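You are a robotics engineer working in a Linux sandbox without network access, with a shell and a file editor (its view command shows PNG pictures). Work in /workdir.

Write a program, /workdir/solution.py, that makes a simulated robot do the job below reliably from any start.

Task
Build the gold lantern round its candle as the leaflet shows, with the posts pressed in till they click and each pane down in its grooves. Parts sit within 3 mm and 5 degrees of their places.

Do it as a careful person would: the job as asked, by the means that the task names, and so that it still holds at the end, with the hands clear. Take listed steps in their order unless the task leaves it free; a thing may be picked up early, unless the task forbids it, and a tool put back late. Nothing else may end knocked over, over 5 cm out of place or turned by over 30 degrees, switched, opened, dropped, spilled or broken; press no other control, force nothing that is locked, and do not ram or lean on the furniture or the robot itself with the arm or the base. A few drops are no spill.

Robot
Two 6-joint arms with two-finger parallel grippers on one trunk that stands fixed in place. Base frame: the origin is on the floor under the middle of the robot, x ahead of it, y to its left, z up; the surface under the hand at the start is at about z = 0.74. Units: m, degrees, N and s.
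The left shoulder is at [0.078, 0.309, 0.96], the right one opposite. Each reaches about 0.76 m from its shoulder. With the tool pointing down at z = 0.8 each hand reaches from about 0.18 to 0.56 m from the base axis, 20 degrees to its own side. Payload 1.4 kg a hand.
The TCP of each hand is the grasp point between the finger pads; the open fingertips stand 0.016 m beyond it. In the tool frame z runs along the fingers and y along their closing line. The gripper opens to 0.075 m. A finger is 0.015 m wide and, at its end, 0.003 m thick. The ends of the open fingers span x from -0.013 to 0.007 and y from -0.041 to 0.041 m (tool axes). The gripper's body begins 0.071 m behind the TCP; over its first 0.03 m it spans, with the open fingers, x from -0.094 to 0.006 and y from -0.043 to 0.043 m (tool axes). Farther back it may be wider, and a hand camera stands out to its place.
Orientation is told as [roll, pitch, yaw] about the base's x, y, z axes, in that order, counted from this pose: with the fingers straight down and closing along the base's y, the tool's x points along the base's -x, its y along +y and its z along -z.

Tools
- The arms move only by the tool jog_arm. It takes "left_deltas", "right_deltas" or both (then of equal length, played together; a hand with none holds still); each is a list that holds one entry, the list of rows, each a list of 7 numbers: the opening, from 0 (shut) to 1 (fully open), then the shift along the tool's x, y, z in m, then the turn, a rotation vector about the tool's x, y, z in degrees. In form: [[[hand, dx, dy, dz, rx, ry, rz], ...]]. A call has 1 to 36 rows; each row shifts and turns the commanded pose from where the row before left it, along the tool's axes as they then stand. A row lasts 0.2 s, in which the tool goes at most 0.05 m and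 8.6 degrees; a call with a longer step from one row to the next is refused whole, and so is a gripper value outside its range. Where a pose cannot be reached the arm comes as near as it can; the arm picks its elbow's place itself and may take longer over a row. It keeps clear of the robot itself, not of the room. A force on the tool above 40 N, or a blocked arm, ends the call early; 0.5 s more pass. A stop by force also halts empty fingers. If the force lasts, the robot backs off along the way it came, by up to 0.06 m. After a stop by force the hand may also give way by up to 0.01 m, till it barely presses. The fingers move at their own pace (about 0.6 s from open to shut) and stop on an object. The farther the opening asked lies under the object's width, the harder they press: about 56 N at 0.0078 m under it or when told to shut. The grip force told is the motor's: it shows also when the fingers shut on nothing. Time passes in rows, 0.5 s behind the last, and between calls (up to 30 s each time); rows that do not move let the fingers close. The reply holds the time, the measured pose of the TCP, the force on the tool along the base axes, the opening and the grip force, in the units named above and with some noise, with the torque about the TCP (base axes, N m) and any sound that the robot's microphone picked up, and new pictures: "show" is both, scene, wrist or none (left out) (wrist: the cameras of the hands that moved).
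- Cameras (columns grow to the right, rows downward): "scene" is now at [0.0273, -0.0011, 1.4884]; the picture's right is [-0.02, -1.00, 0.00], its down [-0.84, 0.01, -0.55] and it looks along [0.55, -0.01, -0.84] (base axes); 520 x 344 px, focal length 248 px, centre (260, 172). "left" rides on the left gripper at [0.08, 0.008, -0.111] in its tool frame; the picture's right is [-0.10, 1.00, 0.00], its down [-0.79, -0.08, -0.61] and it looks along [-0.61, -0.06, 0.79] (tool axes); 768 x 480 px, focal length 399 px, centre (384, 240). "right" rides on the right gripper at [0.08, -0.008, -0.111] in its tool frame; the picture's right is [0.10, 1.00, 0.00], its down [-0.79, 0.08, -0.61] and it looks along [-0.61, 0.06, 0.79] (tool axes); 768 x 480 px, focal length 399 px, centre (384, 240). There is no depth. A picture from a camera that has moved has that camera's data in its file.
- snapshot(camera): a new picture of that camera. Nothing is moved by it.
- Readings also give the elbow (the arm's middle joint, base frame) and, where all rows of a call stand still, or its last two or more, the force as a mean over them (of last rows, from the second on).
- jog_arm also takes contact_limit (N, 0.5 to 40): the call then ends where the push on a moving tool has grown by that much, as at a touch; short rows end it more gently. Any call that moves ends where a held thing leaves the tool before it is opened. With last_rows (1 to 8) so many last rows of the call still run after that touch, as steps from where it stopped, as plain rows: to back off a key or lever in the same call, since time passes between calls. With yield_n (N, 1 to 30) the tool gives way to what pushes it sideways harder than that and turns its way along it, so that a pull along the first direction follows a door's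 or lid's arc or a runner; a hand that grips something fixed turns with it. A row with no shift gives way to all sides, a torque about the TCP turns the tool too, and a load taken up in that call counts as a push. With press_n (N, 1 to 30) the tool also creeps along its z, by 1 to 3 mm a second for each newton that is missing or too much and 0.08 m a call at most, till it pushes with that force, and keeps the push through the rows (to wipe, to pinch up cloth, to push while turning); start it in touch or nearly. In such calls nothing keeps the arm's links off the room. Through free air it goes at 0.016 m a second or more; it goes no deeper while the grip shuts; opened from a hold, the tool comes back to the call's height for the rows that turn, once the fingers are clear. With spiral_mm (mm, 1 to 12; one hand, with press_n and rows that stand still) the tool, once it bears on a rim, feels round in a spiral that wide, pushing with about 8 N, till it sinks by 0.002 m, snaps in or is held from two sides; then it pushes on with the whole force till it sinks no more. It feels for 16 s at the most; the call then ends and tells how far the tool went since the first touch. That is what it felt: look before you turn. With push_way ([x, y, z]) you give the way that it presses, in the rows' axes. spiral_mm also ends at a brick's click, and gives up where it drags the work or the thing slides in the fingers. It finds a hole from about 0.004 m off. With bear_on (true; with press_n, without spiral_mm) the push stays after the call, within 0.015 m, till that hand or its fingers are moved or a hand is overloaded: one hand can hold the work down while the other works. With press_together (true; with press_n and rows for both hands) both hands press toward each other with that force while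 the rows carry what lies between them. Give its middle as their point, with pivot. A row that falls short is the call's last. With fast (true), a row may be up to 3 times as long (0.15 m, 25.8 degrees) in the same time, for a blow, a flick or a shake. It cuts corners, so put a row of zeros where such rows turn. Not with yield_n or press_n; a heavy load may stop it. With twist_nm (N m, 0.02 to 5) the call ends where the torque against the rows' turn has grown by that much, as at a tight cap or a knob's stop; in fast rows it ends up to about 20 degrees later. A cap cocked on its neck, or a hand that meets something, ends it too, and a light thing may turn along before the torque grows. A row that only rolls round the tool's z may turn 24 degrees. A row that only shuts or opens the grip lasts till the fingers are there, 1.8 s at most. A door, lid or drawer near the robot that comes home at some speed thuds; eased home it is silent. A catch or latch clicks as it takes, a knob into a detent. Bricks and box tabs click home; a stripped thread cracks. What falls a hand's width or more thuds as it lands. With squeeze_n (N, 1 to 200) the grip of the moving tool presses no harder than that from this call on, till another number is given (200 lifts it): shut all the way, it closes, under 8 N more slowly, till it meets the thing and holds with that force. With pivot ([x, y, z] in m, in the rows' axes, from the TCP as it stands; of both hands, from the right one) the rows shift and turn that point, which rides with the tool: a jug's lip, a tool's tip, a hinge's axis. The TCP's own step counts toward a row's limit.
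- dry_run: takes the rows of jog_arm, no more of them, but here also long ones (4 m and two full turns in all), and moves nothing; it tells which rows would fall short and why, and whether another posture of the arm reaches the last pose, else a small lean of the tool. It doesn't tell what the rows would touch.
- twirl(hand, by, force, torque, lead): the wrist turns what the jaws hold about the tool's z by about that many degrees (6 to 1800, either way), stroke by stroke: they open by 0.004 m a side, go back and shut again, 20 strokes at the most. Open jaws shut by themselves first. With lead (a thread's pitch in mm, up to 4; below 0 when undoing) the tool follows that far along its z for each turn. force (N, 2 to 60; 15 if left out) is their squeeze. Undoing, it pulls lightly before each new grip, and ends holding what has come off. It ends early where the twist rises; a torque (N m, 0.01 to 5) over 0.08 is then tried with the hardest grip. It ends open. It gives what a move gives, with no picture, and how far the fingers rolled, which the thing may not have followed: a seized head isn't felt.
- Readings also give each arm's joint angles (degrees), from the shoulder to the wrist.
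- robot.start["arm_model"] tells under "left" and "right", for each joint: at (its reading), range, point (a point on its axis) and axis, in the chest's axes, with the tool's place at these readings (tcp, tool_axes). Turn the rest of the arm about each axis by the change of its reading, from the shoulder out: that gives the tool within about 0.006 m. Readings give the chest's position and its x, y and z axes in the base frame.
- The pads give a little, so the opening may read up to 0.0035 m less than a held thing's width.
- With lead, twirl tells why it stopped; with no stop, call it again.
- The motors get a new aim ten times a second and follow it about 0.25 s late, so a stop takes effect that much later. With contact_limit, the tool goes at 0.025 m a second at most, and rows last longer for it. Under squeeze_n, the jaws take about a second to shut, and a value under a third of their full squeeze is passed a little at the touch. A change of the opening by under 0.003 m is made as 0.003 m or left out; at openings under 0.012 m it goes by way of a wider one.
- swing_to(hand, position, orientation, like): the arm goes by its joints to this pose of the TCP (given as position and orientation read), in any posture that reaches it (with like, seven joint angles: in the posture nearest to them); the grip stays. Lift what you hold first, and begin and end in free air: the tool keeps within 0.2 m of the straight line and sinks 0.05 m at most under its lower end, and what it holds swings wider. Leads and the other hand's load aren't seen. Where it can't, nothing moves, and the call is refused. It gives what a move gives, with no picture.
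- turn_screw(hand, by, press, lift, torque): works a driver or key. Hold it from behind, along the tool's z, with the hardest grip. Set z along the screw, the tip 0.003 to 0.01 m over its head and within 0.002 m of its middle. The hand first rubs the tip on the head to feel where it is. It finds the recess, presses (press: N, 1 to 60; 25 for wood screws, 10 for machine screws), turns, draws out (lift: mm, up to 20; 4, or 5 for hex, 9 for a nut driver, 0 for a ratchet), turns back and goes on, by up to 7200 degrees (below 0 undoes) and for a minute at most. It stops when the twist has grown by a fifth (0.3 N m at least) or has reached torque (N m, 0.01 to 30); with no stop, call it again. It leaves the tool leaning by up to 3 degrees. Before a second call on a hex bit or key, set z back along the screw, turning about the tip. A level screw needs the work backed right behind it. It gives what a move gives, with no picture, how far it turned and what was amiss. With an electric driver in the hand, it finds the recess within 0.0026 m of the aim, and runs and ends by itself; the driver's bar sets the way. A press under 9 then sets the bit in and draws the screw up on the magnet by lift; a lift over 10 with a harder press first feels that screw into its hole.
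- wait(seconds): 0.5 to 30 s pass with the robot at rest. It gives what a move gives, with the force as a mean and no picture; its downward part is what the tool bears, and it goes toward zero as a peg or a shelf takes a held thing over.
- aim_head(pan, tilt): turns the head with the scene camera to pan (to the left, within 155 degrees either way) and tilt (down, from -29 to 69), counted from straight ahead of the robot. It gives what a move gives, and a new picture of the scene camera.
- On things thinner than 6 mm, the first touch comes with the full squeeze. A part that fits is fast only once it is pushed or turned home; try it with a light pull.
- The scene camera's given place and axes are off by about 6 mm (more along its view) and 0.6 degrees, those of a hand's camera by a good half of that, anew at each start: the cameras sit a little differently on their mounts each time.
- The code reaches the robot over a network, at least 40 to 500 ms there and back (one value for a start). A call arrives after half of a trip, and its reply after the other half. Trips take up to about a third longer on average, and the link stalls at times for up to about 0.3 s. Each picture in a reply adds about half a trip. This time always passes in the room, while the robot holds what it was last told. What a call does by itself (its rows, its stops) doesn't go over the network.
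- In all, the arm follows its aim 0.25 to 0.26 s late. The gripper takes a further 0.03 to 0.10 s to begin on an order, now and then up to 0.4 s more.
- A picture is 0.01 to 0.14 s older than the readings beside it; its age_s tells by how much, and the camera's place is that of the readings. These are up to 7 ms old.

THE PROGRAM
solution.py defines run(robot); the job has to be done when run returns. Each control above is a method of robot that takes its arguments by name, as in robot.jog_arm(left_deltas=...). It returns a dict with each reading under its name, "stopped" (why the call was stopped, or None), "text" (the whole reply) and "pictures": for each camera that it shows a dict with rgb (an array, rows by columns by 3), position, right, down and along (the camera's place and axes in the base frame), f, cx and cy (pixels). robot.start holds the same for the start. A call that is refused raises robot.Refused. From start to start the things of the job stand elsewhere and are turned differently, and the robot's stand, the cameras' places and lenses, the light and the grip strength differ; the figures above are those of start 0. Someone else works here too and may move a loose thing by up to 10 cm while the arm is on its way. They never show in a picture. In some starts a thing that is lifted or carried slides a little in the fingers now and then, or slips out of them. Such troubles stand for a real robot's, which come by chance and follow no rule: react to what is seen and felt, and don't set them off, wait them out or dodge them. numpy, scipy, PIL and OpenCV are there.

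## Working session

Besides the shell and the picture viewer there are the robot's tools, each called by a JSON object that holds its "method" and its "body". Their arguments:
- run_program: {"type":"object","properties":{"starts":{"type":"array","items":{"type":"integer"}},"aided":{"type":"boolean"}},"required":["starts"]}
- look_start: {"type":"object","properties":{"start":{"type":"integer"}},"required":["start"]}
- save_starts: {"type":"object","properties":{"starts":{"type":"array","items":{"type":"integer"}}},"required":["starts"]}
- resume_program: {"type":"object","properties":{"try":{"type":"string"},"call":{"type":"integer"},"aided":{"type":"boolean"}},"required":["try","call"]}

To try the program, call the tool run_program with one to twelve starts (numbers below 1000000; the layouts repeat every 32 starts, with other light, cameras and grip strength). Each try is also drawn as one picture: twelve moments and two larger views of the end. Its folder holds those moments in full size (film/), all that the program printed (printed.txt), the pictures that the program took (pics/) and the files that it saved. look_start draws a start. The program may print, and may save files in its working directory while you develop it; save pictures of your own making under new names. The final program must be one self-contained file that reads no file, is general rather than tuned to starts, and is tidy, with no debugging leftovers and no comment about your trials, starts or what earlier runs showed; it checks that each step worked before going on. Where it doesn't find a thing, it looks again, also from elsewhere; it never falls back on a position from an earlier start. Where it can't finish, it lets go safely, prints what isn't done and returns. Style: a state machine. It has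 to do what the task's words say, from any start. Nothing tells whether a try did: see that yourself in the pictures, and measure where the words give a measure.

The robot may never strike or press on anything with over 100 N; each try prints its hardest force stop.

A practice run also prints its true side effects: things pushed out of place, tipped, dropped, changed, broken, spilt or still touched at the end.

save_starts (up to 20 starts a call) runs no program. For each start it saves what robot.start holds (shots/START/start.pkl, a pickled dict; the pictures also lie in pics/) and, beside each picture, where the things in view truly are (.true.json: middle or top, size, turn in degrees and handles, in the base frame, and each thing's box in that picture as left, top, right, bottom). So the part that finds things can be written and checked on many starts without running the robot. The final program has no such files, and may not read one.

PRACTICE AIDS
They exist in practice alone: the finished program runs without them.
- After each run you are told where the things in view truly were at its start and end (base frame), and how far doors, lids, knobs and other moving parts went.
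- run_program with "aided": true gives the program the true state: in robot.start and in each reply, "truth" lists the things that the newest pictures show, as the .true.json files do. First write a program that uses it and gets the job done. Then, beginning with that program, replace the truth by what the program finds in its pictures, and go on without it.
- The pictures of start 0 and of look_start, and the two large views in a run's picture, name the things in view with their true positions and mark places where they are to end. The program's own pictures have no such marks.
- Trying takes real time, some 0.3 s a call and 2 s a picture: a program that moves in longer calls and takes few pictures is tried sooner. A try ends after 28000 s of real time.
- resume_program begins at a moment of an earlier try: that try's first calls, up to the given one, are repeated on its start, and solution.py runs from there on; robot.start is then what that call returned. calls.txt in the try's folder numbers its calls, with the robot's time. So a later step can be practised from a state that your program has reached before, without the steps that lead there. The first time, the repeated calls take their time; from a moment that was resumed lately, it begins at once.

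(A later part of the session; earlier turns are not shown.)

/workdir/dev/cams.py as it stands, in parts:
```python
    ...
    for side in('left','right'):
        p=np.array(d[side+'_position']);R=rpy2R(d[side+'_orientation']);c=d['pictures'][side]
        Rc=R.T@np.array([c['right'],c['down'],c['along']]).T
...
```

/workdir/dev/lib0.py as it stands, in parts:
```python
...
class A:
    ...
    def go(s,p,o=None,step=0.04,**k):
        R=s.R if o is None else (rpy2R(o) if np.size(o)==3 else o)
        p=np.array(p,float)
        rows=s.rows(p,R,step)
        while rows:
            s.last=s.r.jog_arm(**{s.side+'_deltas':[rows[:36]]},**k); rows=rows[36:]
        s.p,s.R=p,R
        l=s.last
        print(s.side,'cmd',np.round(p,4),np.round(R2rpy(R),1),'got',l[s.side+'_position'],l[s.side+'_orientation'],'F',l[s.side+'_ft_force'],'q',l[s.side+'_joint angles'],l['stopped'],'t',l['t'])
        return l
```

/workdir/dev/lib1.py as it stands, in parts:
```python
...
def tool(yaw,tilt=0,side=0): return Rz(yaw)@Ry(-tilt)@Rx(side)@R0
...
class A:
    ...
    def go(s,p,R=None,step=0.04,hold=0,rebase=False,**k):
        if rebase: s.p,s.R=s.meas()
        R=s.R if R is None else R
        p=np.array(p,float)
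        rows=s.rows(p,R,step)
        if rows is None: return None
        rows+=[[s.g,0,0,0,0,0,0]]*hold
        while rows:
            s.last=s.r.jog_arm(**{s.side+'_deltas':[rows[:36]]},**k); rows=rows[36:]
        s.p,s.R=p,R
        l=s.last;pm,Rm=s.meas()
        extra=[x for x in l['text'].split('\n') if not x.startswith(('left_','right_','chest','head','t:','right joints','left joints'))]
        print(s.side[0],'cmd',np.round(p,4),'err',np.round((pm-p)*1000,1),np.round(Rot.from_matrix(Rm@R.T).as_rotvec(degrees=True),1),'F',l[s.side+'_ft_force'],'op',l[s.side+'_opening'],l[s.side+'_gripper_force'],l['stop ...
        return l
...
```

View /workdir/view/a.png

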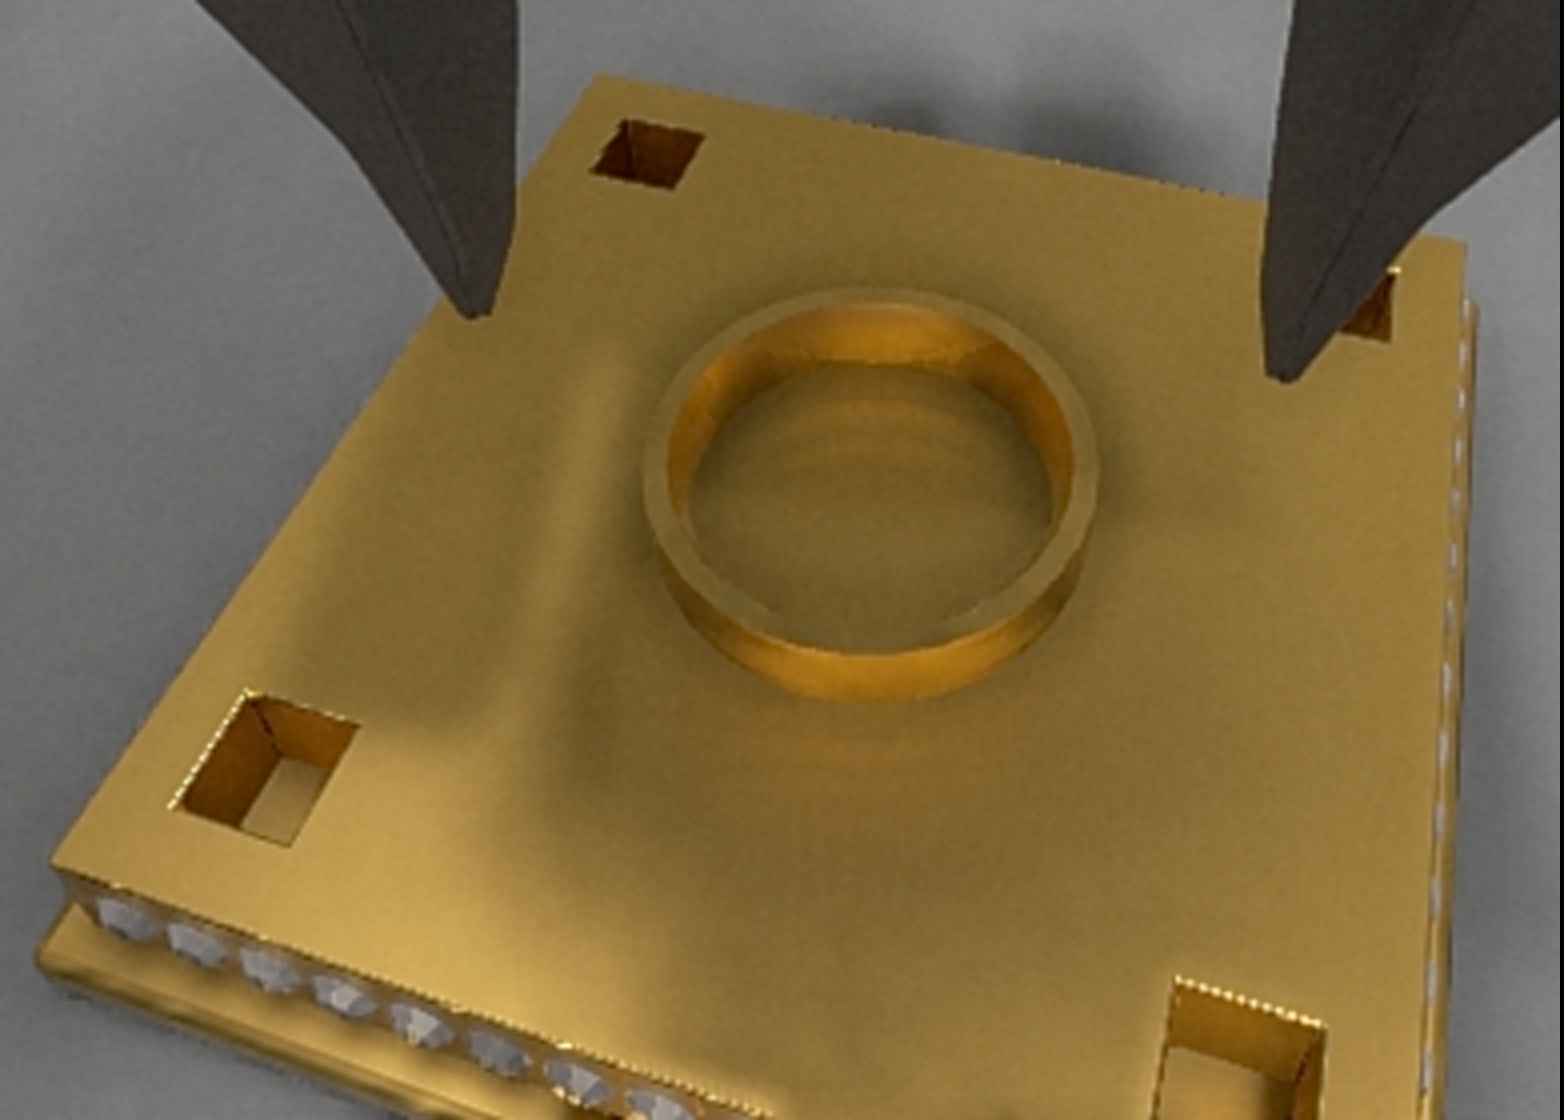

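View /workdir/view/b.png

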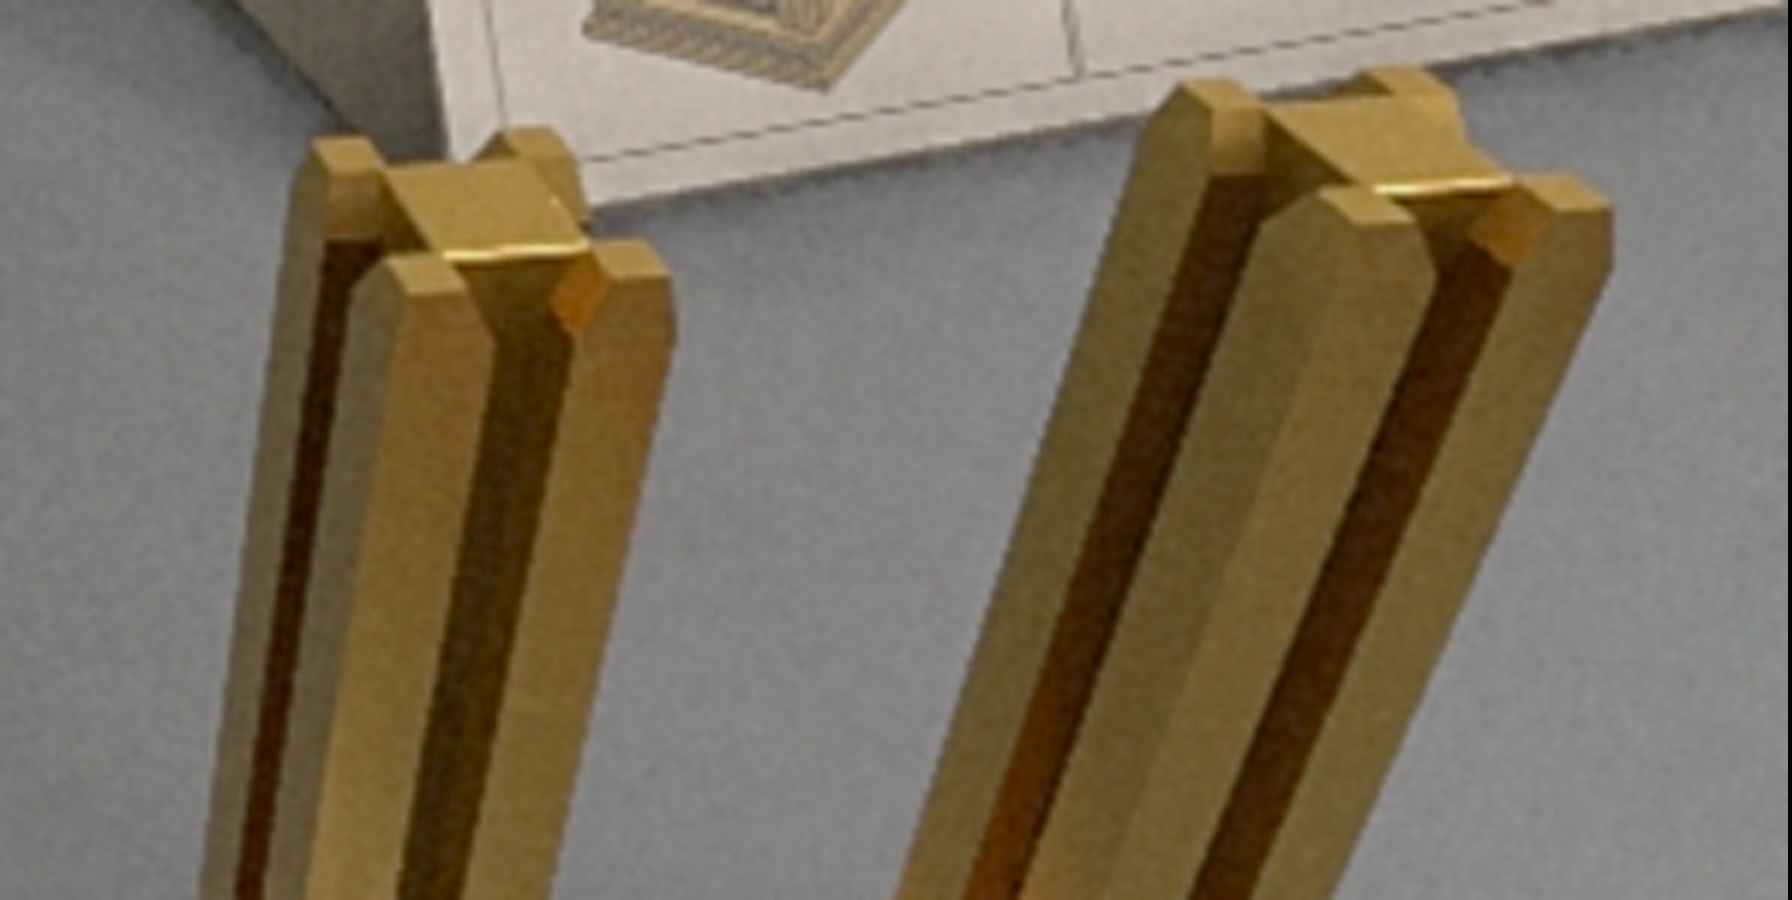

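```bash
cd /workdir; cat > dev/vis0.py <<'E'
import numpy as np,cv2,pickle
from scipy.spatial.transform import Rotation as Rot
np.set_printoptions(precision=2,suppress=True,linewidth=170)
def pose(R=np.eye(3),t=(0,0,0)):
    T=np.eye(4);T[:3,:3]=R;T[:3,3]=t;return T
def rv(v): return cv2.Rodrigues(np.array(v,float))[0]
def delta(x): return pose(rv(np.radians(x[3:6])),np.array(x[:3])/1000)
def inv(T): return pose(T[:3,:3].T,-T[:3,:3].T@T[:3,3])
def ap(T,P): return P@T[:3,:3].T+T[:3,3]
def flat(x,y,yaw,z=0.74): return pose(rv([0,0,np.radians(yaw)]),[x,y,z])
class View:
    def __init__(s,pic):
        s.rgb=pic['rgb'];s.T=pose(np.array([pic['right'],pic['down'],pic['along']]).T,pic['position'])
        u,_,v=np.linalg.svd(s.T[:3,:3]);s.T[:3,:3]=u@v
        s.f=pic['f'];s.c=np.array([pic['cx']-.5,pic['cy']-.5])
        a=np.log(cv2.GaussianBlur(s.rgb.astype(np.float32),(0,0),0.7)+15)
        r,g,b=cv2.split(a)
        s.feat=cv2.merge([(r+g+b)/3,(r-b),(r+b-2*g)])
        s.lin=cv2.GaussianBlur(s.rgb.astype(np.float32),(0,0),0.7)
    def px(s,Pc): return Pc[...,:2]/np.maximum(Pc[...,2:],1e-3)*s.f+s.c
def seg(a,b,n=None,trim=0.1,step=.004):
    a,b=np.array(a,float),np.array(b,float)
    n=n or max(2,int(np.linalg.norm(b-a)/step))
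    t=np.linspace(trim,1-trim,n)[:,None]
    return np.hstack([a+(b-a)*t,np.tile((b-a)/np.linalg.norm(b-a),(n,1))])
def square(cx,cy,h,z,n):
    c=[(cx-h,cy-h,z),(cx+h,cy-h,z),(cx+h,cy+h,z),(cx-h,cy+h,z)]
    return [seg(c[i],c[(i+1)%4],n,trim=0.2 if h<.02 else .04) for i in range(4)]
def circle(r,z,n):
    a=np.linspace(0,2*np.pi,n,endpoint=False)
    return np.stack([r*np.cos(a),r*np.sin(a),z+0*a,-np.sin(a),np.cos(a),0*a],1)
def draw(v,Tco,P,im=None,col=(0,255,0),sc=1):
    if im is None: im=cv2.resize(v.rgb[:,:,::-1],None,fx=sc,fy=sc,interpolation=cv2.INTER_CUBIC)
    for u in v.px(ap(Tco,P[:,:3])):
        if abs(u).max()<5000: cv2.circle(im,tuple(np.round((u+.5)*sc-.5).astype(int)),1 if sc>1 else 0,col,-1)
    return im
def grid(ims,cols,out,flip=True):
    ims=[i[::-1,::-1] if flip else i for i in ims]
    while len(ims)%cols: ims.append(ims[0]*0)
    cv2.imwrite(out,np.vstack([np.hstack(ims[i:i+cols]) for i in range(0,len(ims),cols)]))
E
cat > dev/t1.py <<'E'
from vis0 import *
log=pickle.load(open('../runs/005_start6/log.pkl','rb'))
P=np.vstack(square(0,0,.064,.02,60)+square(0,0,.068,.0,60)+sum([square(a*.048,b*.048,.0065,.02,8) for a in(-1,1) for b in(-1,1)],[])+[circle(.024,.029,80)])
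B=flat(.363,-.038,-152)
ims=[]
for l in log:
    v=View(list(l['pictures'].values())[0]);ims.append(cv2.resize(draw(v,inv(v.T)@B,P),None,fx=.66,fy=.66,interpolation=cv2.INTER_AREA))
grid(ims[:15],3,'../view/a.png')
E
cd dev; python3 t1.py
```

```text
(no output)
```

View /workdir/view/a.png

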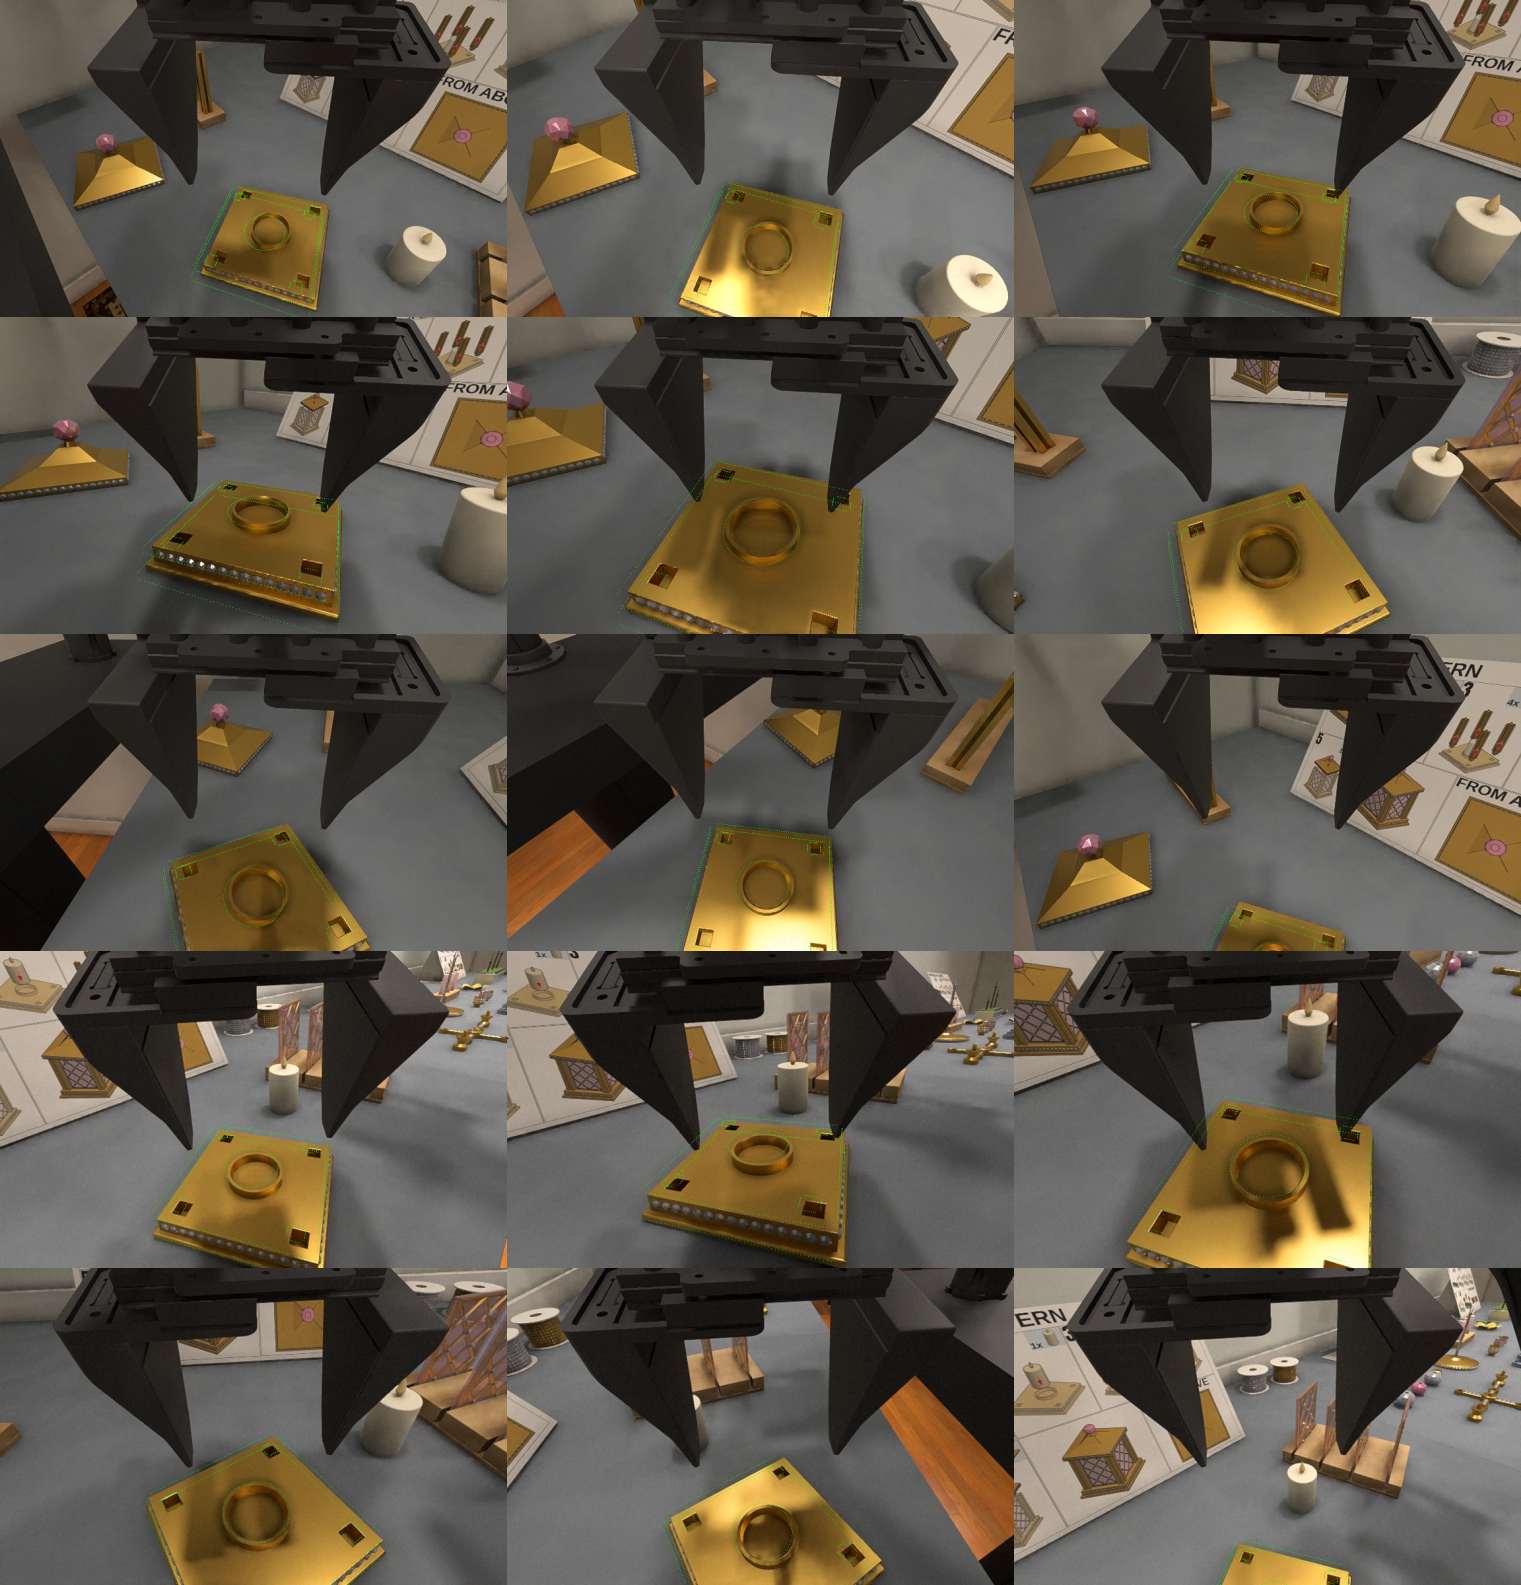

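```bash
cd /workdir; mkdir -p src; cat > src/10_geometry.py <<'E'
# --------------------------------------------------------------------------
# Rigid geometry. Poses are 4 x 4 matrices in metres; angles are in degrees.
# --------------------------------------------------------------------------
X, Y, Z = np.eye(3)


def rot(vector):
    """Rotation matrix of a rotation vector in degrees."""
    return cv2.Rodrigues(np.radians(np.asarray(vector, float)))[0]


def rotvec(R):
    return Rotation.from_matrix(R).as_rotvec(degrees=True)


def pose(R=np.eye(3), t=(0, 0, 0)):
    T = np.eye(4)
    T[:3, :3], T[:3, 3] = R, t
    return T


def shift(x=0.0, y=0.0, z=0.0):
    return pose(t=(x, y, z))


def spin(degrees):
    return pose(rot(Z * degrees))


def inv(T):
    return pose(T[:3, :3].T, -T[:3, :3].T @ T[:3, 3])


def carry(T, points):
    return np.asarray(points, float) @ T[:3, :3].T + T[:3, 3]


def nudge(x):
    """Small pose from three shifts in mm and three turns in degrees."""
    return pose(rot(x[3:6]), np.asarray(x[:3], float) / 1000)


def offset(T):
    """The inverse of nudge."""
    return np.r_[T[:3, 3] * 1000, rotvec(T[:3, :3])]


def about(point, T):
    """The motion T, done with its origin at a point."""
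    return pose(t=point) @ T @ pose(t=-np.asarray(point))


def standing(x, y, yaw, z):
    return pose(rot(Z * yaw), (x, y, z))


def yaw_of(T):
    return np.degrees(np.arctan2(T[1, 0], T[0, 0]))


def lean_of(T):
    return np.degrees(np.arccos(np.clip(T[2, 2], -1, 1)))


def bearing(v):
    return np.degrees(np.arctan2(v[1], v[0]))


def heading(degrees):
    return rot(Z * degrees)[:, 0]


def wrap(degrees, period=360.0):
    return (degrees + period / 2) % period - period / 2


def norm(v):
    return float(np.linalg.norm(v))


def unit(v):
    return np.asarray(v, float) / norm(v)


def blend(A, B, part):
    """The pose that lies a part of the straight way from A to B."""
    turn = rotvec(A[:3, :3].T @ B[:3, :3])
    return pose(A[:3, :3] @ rot(turn * part), A[:3, 3] + (B[:3, 3] - A[:3, 3]) * part)


E
cat > src/00_head.py <<'E'
import cv2
import numpy as np
from scipy.spatial import ConvexHull
from scipy.spatial.transform import Rotation

E
cat > src/30_vision.py <<'E'
# --------------------------------------------------------------------------
# Pictures, and fitting the edges of known shapes to them
# --------------------------------------------------------------------------
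class View:
    """A picture with its camera."""

    def __init__(self, picture):
        self.rgb = picture["rgb"]
        axes = np.array([picture["right"], picture["down"], picture["along"]], float).T
        self.camera = pose(Rotation.from_matrix(axes).as_matrix(), picture["position"])
        self.f = float(picture["f"])
        self.centre = np.array([picture["cx"], picture["cy"]], float) - 0.5
        self.size = np.array(self.rgb.shape[1::-1])
        r, g, b = cv2.split(cv2.GaussianBlur(self.rgb.astype(np.float32), (0, 0), 0.7))
        self.grey = (r + g + b) / 3
        self.channels = cv2.merge([self.grey, 1.2 * (r - b), 1.2 * (r + b - 2 * g)])
        self.warm = np.log((r + 12) / (b + 12))
        self.pink = np.log((r + 12) * (b + 12) / (g + 12) ** 2)

    def pixels(self, points):
        """Pixels of points given in the camera's frame."""
        return points[..., :2] / np.maximum(points[..., 2:], 1e-3) * self.f + self.centre

    def rays(self, pixels):
        """Directions, in the camera's frame, through pixels."""
        flat = (np.asarray(pixels, float) - self.centre) / self.f
        return np.concatenate([flat, np.ones_like(flat[..., :1])], -1)

    def inside(self, pixels, margin=0):
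        return np.all((pixels >= margin) & (pixels <= self.size - 1 - margin), -1)


def sample(image, pixels):
    """Values of an image at a two-dimensional array of pixels."""
    pixels = np.asarray(pixels, np.float32)
    return cv2.remap(image, pixels[..., 0], pixels[..., 1], cv2.INTER_LINEAR,
                     borderMode=cv2.BORDER_REPLICATE)


def blocked(solids, eye, points, grow):
    """Which points the convex solids, grown by a margin, hide from the eye."""
    hidden = np.zeros(len(points), bool)
    for planes in solids:
        at_eye = planes[:, :3] @ eye + planes[:, 3] - grow
        at_point = points @ planes[:, :3].T + planes[:, 3] - grow
        slope = at_point - at_eye
        cross = -at_eye / np.where(np.abs(slope) < 1e-12, 1e-12, slope)
        enter = np.where(slope < 0, cross, 0).max(1)
        leave = np.where(slope >= 0, cross, 1).min(1)
        hidden |= np.maximum(enter, 0) < np.minimum(leave, 1)
    return hidden


class Term:
    """A shape in a view. place(x) gives its pose in the camera's frame for the
    parameters x. Without fitted, it only hides what lies behind it."""

    def __init__(self, view, shape, place, fitted=True, margin=0.001, name=None):
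        self.view, self.shape, self.place = view, shape, place
        self.fitted, self.margin, self.name = fitted, margin, name


def visible_edges(term, terms, x):
    """The edge samples of a term that its view shows."""
    T = term.place(x)
    eye = inv(T)[:3, 3]
    edges = term.shape.edges_from(eye)
    points = carry(T, edges[:, :3])
    keep = (points[:, 2] > 0.02) & term.view.inside(term.view.pixels(points), 3)
    edges, points = edges[keep], points[keep]
    keep = ~blocked(term.shape.solids, eye, edges[:, :3], -0.0003)
    edges, points = edges[keep], points[keep]
    for other in terms:
        if other.view is term.view and other is not term and len(edges):
            back = inv(other.place(x))
            keep = ~blocked(other.shape.solids, back[:3, 3], carry(back, points), other.margin)
            edges, points = edges[keep], points[keep]
    return edges


def edge_profiles(view, pixels, normals, signs, reach):
    """Edge strength along each normal. A sign tells that the colour gets less
    warm along the normal, as it does from gold to the background."""
    steps = np.arange(-reach - 1, reach + 2)
    line = pixels[:, None] + normals[:, None] * steps[None, :, None]
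    along = normals[:, None, ::-1] * [1.5, -1.5]
    values = sum(sample(view.channels, line + along * k) for k in (-1, 0, 1)) / 3
    slope = values[:, 2:] - values[:, :-2]
    level = cv2.blur(values[..., 0], (9, 1))[:, 1:-1] + 25
    strength = np.linalg.norm(slope, axis=2) / level
    agree = -slope[..., 1] / (np.linalg.norm(slope, axis=2) + 1e-6)
    strength *= np.where(signs[:, None] != 0, np.clip(0.55 + agree * signs[:, None], 0.15, 1.3), 1)
    return strength * view.inside(line[:, 1:-1], 1)


def nearest_peaks(strength, spread):
    """For each sample and each offset: the best edge nearby and its weight."""
    n, width = strength.shape
    left, mid, right = strength[:, :-2], strength[:, 1:-1], strength[:, 2:]
    is_peak = (mid > left) & (mid >= right) & (mid > 0.035)
    fine = 0.5 * (left - right) / np.minimum(left - 2 * mid + right, -1e-6)
    steps = np.arange(width) - width // 2
    places = steps[1:-1] + np.clip(fine, -0.5, 0.5)
    weights = np.where(is_peak, mid ** 2 / (mid ** 2 + 0.10 ** 2), 0)
    best = np.argsort(-weights, 1)[:, :8]
    places, weights = np.take_along_axis(places, best, 1), np.take_along_axis(weights, best, 1)
    near = weights[:, None] / (1 + ((places[:, None] - steps[None, :, None]) / spread) ** 2)
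    pick = near.argmax(2)
    return np.take_along_axis(places, pick, 1), np.take_along_axis(weights, pick, 1)


class Fit:
    """The outcome of fit_edges: parameters, their covariance, and for each
    name how many edge samples were in view and what share met an edge."""

    def __init__(self, x, covariance, counts, shares, score):
        self.x, self.covariance, self.score = x, covariance, score
        self.counts, self.shares = counts, shares

    def good(self, name, share=0.5, count=20):
        return self.counts.get(name, 0) >= count and self.shares.get(name, 0) >= share


def fit_edges(terms, sigma, reach=16, tries=48, start=None):
    """Find the parameters x (prior: zero, give or take sigma) that lay the
    terms' edges on those of the pictures, searching reach pixels to each side."""
    sigma = np.asarray(sigma, float)
    size = len(sigma)
    x = np.zeros(size) if start is None else np.array(start, float)
    prior = np.diag(1 / sigma ** 2)
    noise = 1.5
    random = np.random.default_rng(0)
    for reach, tries, spreads in ((reach, tries, (5, 3, 1.5)), (6, 1, (2, 1.2)), (4, 1, (1.0,))):
        slopes, strengths, names = [], [], []
        for term in (t for t in terms if t.fitted):
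            edges = visible_edges(term, terms, x)
            if not len(edges):
                continue
            T, view = term.place(x), term.view
            pixels = view.pixels(carry(T, edges[:, :3]))
            along = view.pixels(carry(T, edges[:, :3] + edges[:, 3:6] * 1e-4)) - pixels
            normals = along[:, ::-1] * [1, -1] / (np.linalg.norm(along, axis=1)[:, None] + 1e-9)
            slope = np.zeros((len(edges), size))
            for k, step in enumerate(np.eye(size) * 0.01):
                moved = term.place(x + step)
                if not np.array_equal(moved, T):
                    slope[:, k] = ((view.pixels(carry(moved, edges[:, :3])) - pixels) * normals).sum(1) * 100
            signs = np.zeros(len(edges))
            if term.shape.warm:
                back, depth = inv(T), carry(T, edges[:, :3])[:, 2:] + 0.3
                sides = [blocked(term.shape.solids, back[:3, 3],
                                 carry(back, view.rays(pixels + normals * k) * depth), 0) for k in (-2, 2)]
                signs = sides[0] * 1.0 - sides[1]
            slopes.append(slope)
            strengths.append(edge_profiles(view, pixels, normals, signs, reach))
            names += [term.name] * len(edges)
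        if not slopes:
            return Fit(x, np.diag(sigma ** 2), {}, {}, 0.0)
        J, strength, names = np.vstack(slopes), np.vstack(strengths), np.array(names)
        outer = (J[:, :, None] * J[:, None, :]).reshape(len(J), -1)
        steps = random.normal(size=(tries, size)) * sigma
        steps *= np.minimum(1, 0.6 * reach / (np.sqrt(((steps @ J.T) ** 2).mean(1)) + 1e-9))[:, None]
        steps[0] = 0
        rows = np.arange(len(J))
        for spread in spreads:
            places, weights = nearest_peaks(strength, spread)
            for _ in range(4):
                at = steps @ J.T
                index = np.clip(np.rint(at).astype(int) + reach, 0, 2 * reach)
                aim = places[rows, index]
                near = 1 / (1 + ((aim - at) / spread) ** 2)
                w = weights[rows, index] * near ** 2 / noise ** 2
                H = (w @ outer).reshape(-1, size, size) + prior
                steps = np.linalg.solve(H, ((w * aim) @ J - x / sigma ** 2)[..., None])[..., 0]
        support = weights[rows, index] * near
        scores = support.sum(1) - 0.5 * noise ** 2 * (((x + steps) / sigma) ** 2).sum(1)
        best = scores.argmax()
        x = x + steps[best]
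    met = (np.abs(aim - at)[best] < 1.3) & (weights[rows, index][best] > 0.2)
    counts = {name: int((names == name).sum()) for name in set(names)}
    shares = {name: float(met[names == name].mean()) for name in set(names)}
    return Fit(x, np.linalg.inv(H[best]), counts, shares, float(scores[best]))


E
cat > src/20_shapes_core.py <<'E'
# --------------------------------------------------------------------------
# Shapes: convex solids that hide things, and edges that show in pictures
# --------------------------------------------------------------------------
def hull(points):
    """A convex solid, as the planes round some points given in mm."""
    planes = ConvexHull(np.asarray(points, float) / 1000).equations
    return planes[np.unique(planes.round(4), axis=0, return_index=True)[1]]


def corners(half_x, half_y, z, x=0.0, y=0.0):
    return [(x + a * half_x, y + b * half_y, z) for a, b in ((-1, -1), (1, -1), (1, 1), (-1, 1))]


def block(half_x, half_y, low, high, x=0.0, y=0.0):
    return hull(corners(half_x, half_y, low, x, y) + corners(half_x, half_y, high, x, y))


def round_points(radius, z, count):
    angles = np.linspace(0, 2 * np.pi, count, endpoint=False)
    return np.stack([radius * np.cos(angles), radius * np.sin(angles), np.full(count, float(z))], 1)


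def cylinder(radius, low, high):
    return hull(np.vstack([round_points(radius, z, 16) for z in (low, high)]))


def line(a, b, step=4.0, trim=1.5):
    """Edge samples (point, direction) between two points given in mm."""
    a, b = np.asarray(a, float), np.asarray(b, float)
    length, way = norm(b - a), unit(b - a)
    trim = min(trim, length / 4)
    places = np.linspace(trim, length - trim, max(2, int(round(length / step))))
    return np.hstack([(a + way * places[:, None]) / 1000, np.tile(way, (len(places), 1))])


def outline(points, step=4.0):
    return np.vstack([line(a, b, step) for a, b in zip(points, list(points[1:]) + [points[0]])])


def circle(radius, z, count):
    points = round_points(radius, z, count)
    return np.hstack([points / 1000, np.cross(Z, points) / radius])


def turned(edges, degrees):
    R = rot(Z * degrees)
    return np.hstack([edges[:, :3] @ R.T, edges[:, 3:] @ R.T])


def fourfold(edges):
    return np.vstack([turned(edges, 90 * k) for k in range(4)])


def flanks(radius, low, high, eye, step=3.0):
    """The two lines along which the eye sees an upright cylinder end."""
    spread = np.degrees(np.arccos(min(1.0, radius / 1000 / norm(eye[:2]))))
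    feet = [heading(bearing(eye) + side * spread) * radius for side in (-1, 1)]
    return np.vstack([line(foot + Z * low, foot + Z * high, step) for foot in feet])


class Shape:
    """extra(eye) gives the edges that depend on the viewpoint. A warm shape
    is redder than whatever is usually behind it."""

    def __init__(self, solids, edges=(), extra=None, warm=False):
        self.solids, self.extra, self.warm = list(solids), extra, warm
        self.edges = np.vstack(list(edges)) if len(edges) else np.zeros((0, 6))

    def edges_from(self, eye):
        return self.edges if self.extra is None else np.vstack([self.edges, self.extra(eye)])


E
cat > dev/load.py <<'E'
import glob,pickle,sys,os,time
W='/workdir/'
def source(upto=99): return ''.join(open(f).read() for f in sorted(glob.glob(W+'src/*.py')) if int(os.path.basename(f)[:2])<=upto)
open(W+'dev/_all.py','w').write(source())
from _all import *
np.set_printoptions(precision=2,suppress=True,linewidth=170)
def overlay(view,terms,x,sc=1,cols=((0,255,0),(255,255,0),(255,0,255),(0,0,255),(0,255,255),(255,128,0))):
    im=cv2.resize((255*(view.rgb[:,:,::-1]/255.)**.8).astype(np.uint8),None,fx=sc,fy=sc,interpolation=cv2.INTER_CUBIC)
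    for i,t in enumerate([t for t in terms if t.view is view and t.fitted]):
        e=visible_edges(t,terms,x)
        for u in view.pixels(carry(t.place(x),e[:,:3])):
            u=np.round((u+.5)*sc-.5).astype(int)
            k=1 if sc<2 else 2
            im[u[1]:u[1]+k,u[0]:u[0]+k]=cols[i%len(cols)]
    return im
def grid(ims,cols,out='a',flip=True):
    ims=[i[::-1,::-1] if flip else i for i in ims]
    H=max(a.shape[0] for a in ims);Wd=max(a.shape[1] for a in ims)
    ims=[cv2.copyMakeBorder(np.ascontiguousarray(a),0,H-a.shape[0],0,Wd-a.shape[1],0) for a in ims]
    while len(ims)%cols: ims.append(ims[0]*0)
    cv2.imwrite(W+'view/%s.png'%out,np.vstack([np.hstack(ims[i:i+cols]) for i in range(0,len(ims),cols)]))
def rpy2R(o): return Rotation.from_euler('xyz',o,degrees=True).as_matrix()@np.diag([-1.,1,-1])
def loadlog(run):
    out=[]
    for l in pickle.load(open(glob.glob(W+'runs/%s*/log.pkl'%run)[0],'rb')):
        side,pic=list(l['pictures'].items())[0];v=View(pic);v.side=side;v.log=l
        if side!='scene':
            v.tool=pose(rpy2R(l['last'][side+'_orientation']),l['last'][side+'_position']);v.opening=l['last'][side+'_opening'];v.q=l['last'][side+'_joint angles']
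        out.append(v)
    return out
def calib(pairs,make,d0,sig_pose,rounds=4,sig_d=2.0,reach=16):
    """pairs: list of (view,T_cam_obj guess). make(d)->Shape with fixed sample count. Returns d, poses."""
    d=np.array(d0,float);Ts=[T for _,T in pairs]
    for it in range(rounds):
        S=make(d);A=np.eye(len(d))/sig_d**2;b=(np.array(d0)-d)/sig_d**2;sh=[]
        for i,(v,_) in enumerate(pairs):
            t=Term(v,S,lambda x,T=Ts[i]:T@nudge(x),name='a');f=fit_edges([t],sig_pose,reach=reach if it==0 else 6,tries=48 if it==0 else 1);Ts[i]=T=t.place(f.x);sh.append(f.shares.get('a',0))
            eye=inv(T)[:3,3];e=S.edges_from(eye);px=v.pixels(carry(T,e[:,:3]))
            keep=v.inside(px,4)&~blocked(S.solids,eye,e[:,:3],-.0003)
            e=e[keep];px=px[keep];al=v.pixels(carry(T,e[:,:3]+e[:,3:]*1e-4))-px;n=al[:,::-1]*[1,-1]/np.linalg.norm(al,axis=1)[:,None]
            Jp=np.array([((v.pixels(carry(T@nudge(s),e[:,:3]))-px)*n).sum(1)*100 for s in np.eye(6)*.01]).T
            Jd=np.array([((v.pixels(carry(T,make(d+s).edges_from(eye)[keep][:,:3]))-px)*n).sum(1)*1000 for s in np.eye(len(d))*.001]).T
            pl,w=nearest_peaks(edge_profiles(v,px,n,np.zeros(len(e)),6),2.5);r=pl[:,6];w=w[:,6]/(1+(r/(2.5 if it<rounds-2 else 1.2))**2)**2
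            Hp=Jp.T@(Jp*w[:,None])+np.diag(1/np.array(sig_pose)**2);C=Jd.T@(Jp*w[:,None]);K=C@np.linalg.inv(Hp)
            A+=Jd.T@(Jd*w[:,None])-K@C.T;b+=Jd.T@(w*r)-K@(Jp.T@(w*r))
        d=d+np.linalg.solve(A,b);print(d,np.round(np.mean(sh),2))
    return d,Ts
E
cat > dev/t2.py <<'E'
from load import *
V=loadlog('005');V=[v for i,v in enumerate(V) if i not in(8,14)]
def make(d):
    a,h,s,w,ro,ri,hf,zb=d
    return Shape([block(68,68,0,hf),block(a,a,hf,h),cylinder(ro,h,29)],
      [fourfold(np.vstack([line((-a,a,h),(a,a,h),a/15.),line((-68,68,hf),(68,68,hf),5),line((-68,68,zb),(68,68,zb),5),line((a,a,hf),(a,a,h),(h-hf)/4),outline(corners(w,w,h,s,s),w/2.5)])),circle(ro,29,40),circle(ri,29,40),circle(ro+.01,h,40)],warm=True)
B=standing(.363,-.038,-152,.74)
d,Ts=calib([(v,inv(v.camera)@B) for v in V],make,[64,20,48,6.5,24,21,5,1],[6,6,6,3,3,3],rounds=8)
ims=[]
for v,T in zip(V,Ts):
    cam=B@inv(T);mount=inv(v.tool)@v.camera
    E=inv(v.tool)@cam@inv(mount)
    print(v.side,'tool-frame err',offset(E),'world',v.tool[:3,:3]@offset(E)[:3],v.tool[:3,:3]@offset(E)[3:],v.q)
    ims.append(overlay(v,[Term(v,make(d),lambda x:T)],0,2)[:560,300:1200])
grid([ims[i] for i in (2,3,4,9)],2)
E
cd dev; time python3 t2.py
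```

```text
[63.97 20.45 48.32  6.48 24.02 21.35  4.89  1.32] 0.7
[63.83 20.71 48.46  6.44 24.07 21.65  5.11  1.81] 0.76
[63.65 20.83 48.49  6.4  24.13 21.9   5.45  2.01] 0.81
[63.44 20.81 48.42  6.39 24.15 22.14  5.63  2.19] 0.82
[63.32 20.75 48.36  6.4  24.18 22.35  5.67  2.25] 0.84
[63.28 20.72 48.34  6.4  24.24 22.51  5.67  2.29] 0.84
[63.22 20.62 48.3   6.37 24.38 22.56  5.59  2.16] 0.85
[63.19 20.42 48.28  6.36 24.57 22.56  5.38  1.96] 0.86
right tool-frame err [ 6.94 -0.74 -9.43 -2.51  0.41  0.22] world [-6.   -5.98  8.11] [1.67 1.92 0.21] [42.3, 12.6, 0.0, 96.5, 61.1, 90.3, 2.4]
right tool-frame err [ 6.17  0.15 -8.49 -2.25  0.25  0.28] world [-4.86 -3.84  8.47] [ 1.56  1.64 -0.27] [40.9, 40.4, 0.0, 67.9, 71.5, 90.2, 0.9]
right tool-frame err [ 8.02  0.11 -8.74 -2.1   0.12 -0.07] world [-8.12 -6.67  5.51] [1.42 1.35 0.78] [41.0, 12.8, 0.0, 118.7, 28.8, 90.2, 1.1]
right tool-frame err [ 7.83  0.01 -9.28 -1.82  0.15 -0.28] world [-8.76 -7.32  4.14] [1.   1.04 1.15] [41.1, 11.3, 0.0, 134.1, 4.7, 90.5, 1.1]
right tool-frame err [ 7.75 -1.95 -7.84 -2.32  0.19  0.14] world [-5.67 -7.28  6.33] [1.64 1.63 0.28] [41.0, 36.4, 0.0, 95.0, 38.3, 90.3, 0.9]
right tool-frame err [ 5.76 -0.03 -8.76 -1.32  1.85  0.34] world [-7.18 -0.05  7.63] [ 1.35  1.86 -0.11] [39.7, 33.4, 0.0, 90.8, 48.2, 96.3, 38.9]
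right tool-frame err [ 8.68  1.84 -7.36 -0.86 -1.21  0.62] world [-1.82 -9.79  5.82] [ 1.2   0.95 -0.48] [42.2, 31.5, 0.0, 86.6, 55.6, 82.7, -47.3]
right tool-frame err [ 8.35  2.24 -4.97 -0.88 -2.15  0.66] world [ 2.24 -8.36  4.96] [ 1.42  1.84 -0.66] [46.9, 32.6, 0.0, 80.8, 66.6, 89.9, -73.0]
left tool-frame err [-1.17  1.57 -5.37 -0.62 -0.75 -0.77] world [0.44 1.69 5.44] [-0.24 -0.77  0.94] [49.6, 22.8, 0.0, 104.4, 32.8, 93.2, 8.8]
left tool-frame err [-1.9   1.97 -4.27 -0.51 -0.86 -0.83] world [0.89 1.82 4.65] [-0.53 -0.68  0.97] [50.5, 21.4, 0.0, 120.7, 8.1, 95.3, 9.1]
left tool-frame err [-0.76 -0.23 -3.65 -0.85 -0.81 -0.55] world [-0.07 -0.26  3.73] [ 0.04 -1.1   0.68] [48.1, 47.6, 0.0, 75.3, 47.2, 91.7, 7.9]
left tool-frame err [ 0.51  0.65 -3.75  0.27 -0.83 -0.47] world [-1.14  0.64  3.61] [-0.35 -0.83  0.41] [46.9, 45.5, 0.0, 70.7, 57.1, 97.3, 46.1]
left tool-frame err [-2.35  2.69 -3.76 -1.03  0.29 -0.47] world [ 2.71 -1.65  4.11] [ 0.3  -0.93  0.64] [49.1, 44.2, 0.0, 65.3, 63.0, 83.5, -40.2]
real	0m3.113s
user	0m2.840s
sys	0m0.358s
```

View /workdir/view/a.png

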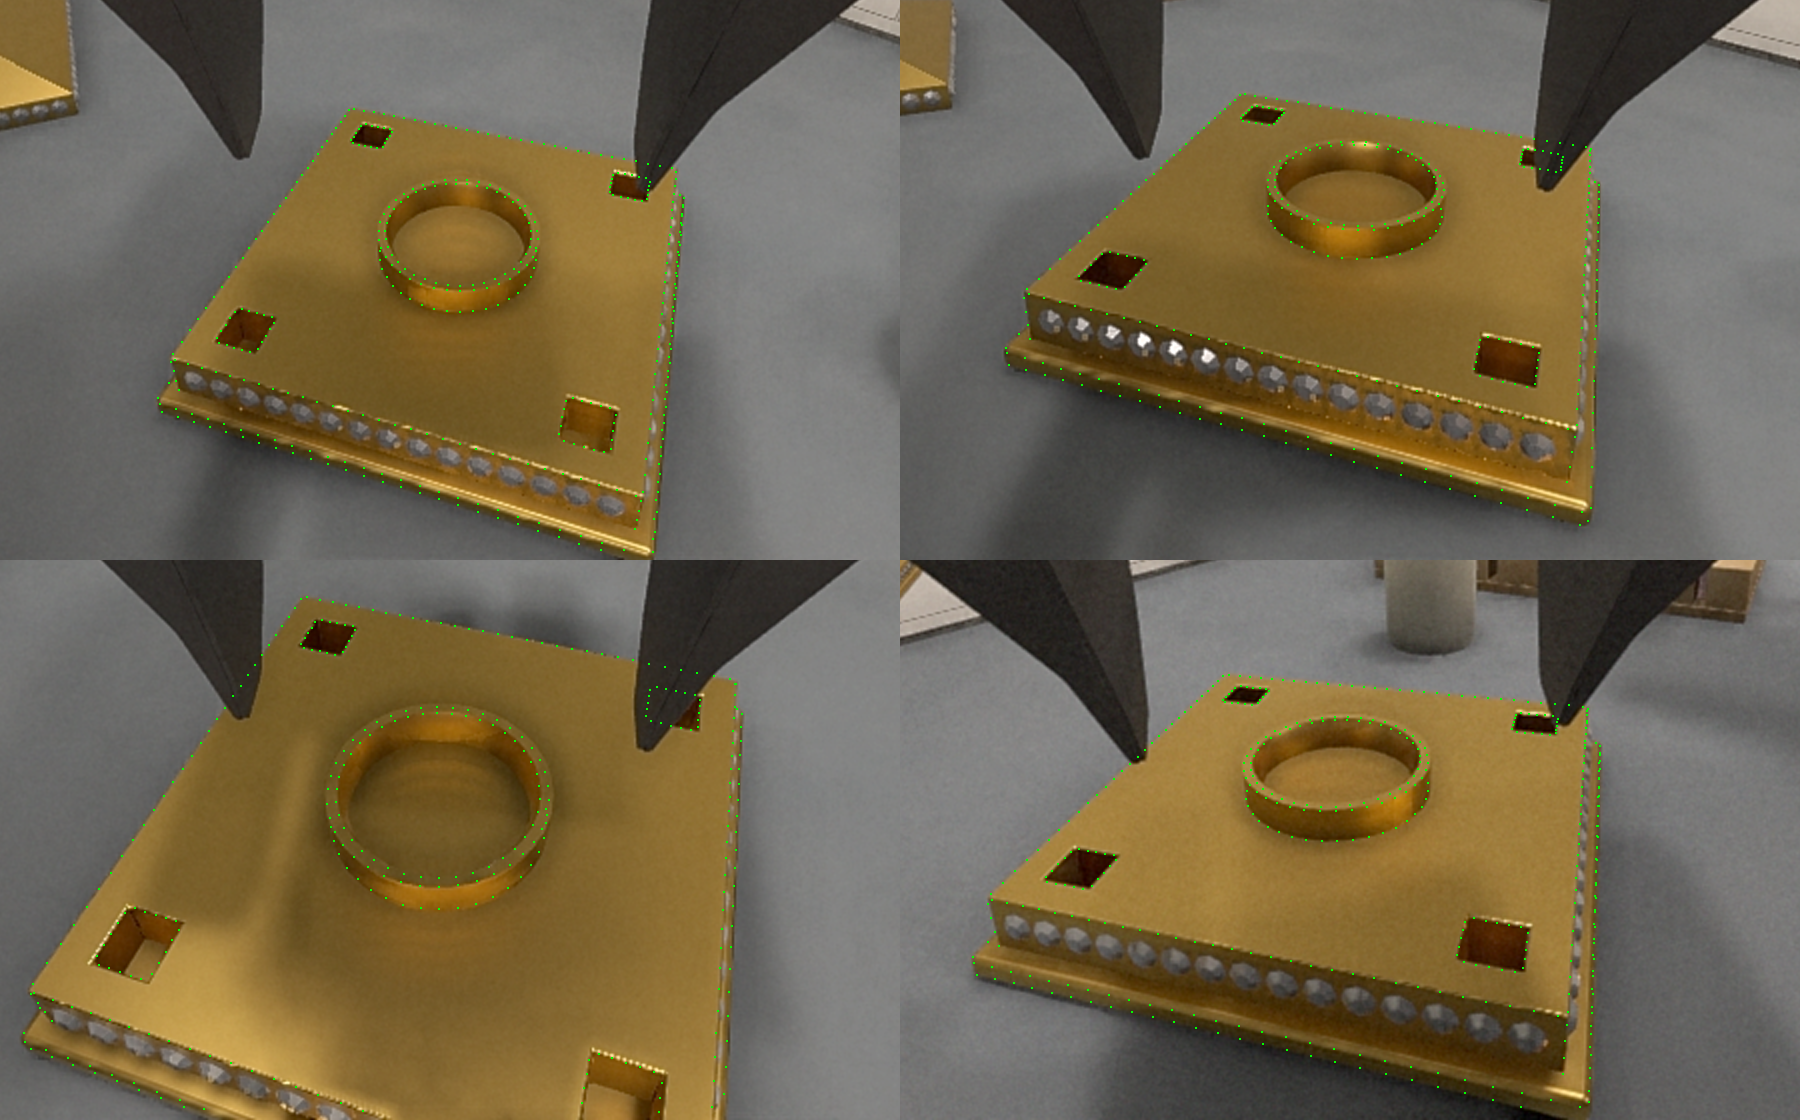

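```bash
cd /workdir; cat > dev/zoom.py <<'E'
import sys,cv2,numpy as np
# zoom.py out scale gamma file x0 y0 x1 y1 ... with pixel grid labels (upright picture coords), stacked vertically
out,sc,g=sys.argv[1],float(sys.argv[2]),float(sys.argv[3]);a=sys.argv[4:];ims=[]
while a:
    f=a[0];x0,y0,x1,y1=map(int,a[1:5]);a=a[5:]
    im=cv2.imread(f)
    if 'scene' not in f and 'noflip' not in f: im=im[::-1,::-1]
    im=im[y0:y1,x0:x1].astype(np.float32)
    im=np.clip(255*(im/255.)**g*(1.25 if g<.7 else 1),0,255).astype(np.uint8)
    im=cv2.resize(im,None,fx=sc,fy=sc,interpolation=cv2.INTER_CUBIC)
    for x in range(-(-x0//20)*20,x1,20):
        for y in range(-(-y0//20)*20,y1,20):
            u=(int((x-x0+.5)*sc),int((y-y0+.5)*sc));cv2.circle(im,u,1,(0,255,255),-1)
        cv2.putText(im,str(x),(int((x-x0)*sc)-12,12),0,.38,(0,255,255),1)
    for y in range(-(-y0//20)*20,y1,20): cv2.putText(im,str(y),(2,int((y-y0)*sc)+5),0,.38,(0,255,255),1)
    ims.append(im)
W=max(i.shape[1] for i in ims)
cv2.imwrite(out,np.vstack([cv2.copyMakeBorder(i,0,4,0,W-i.shape[1],0) for i in ims]))
E
python3 dev/zoom.py view/a.png 2.8 0.55 runs/005_start6/pics/044_right.png 120 0 700 310 runs/006_start6/pics/036_right.png 120 0 700 310
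```

```text
(no output)
```

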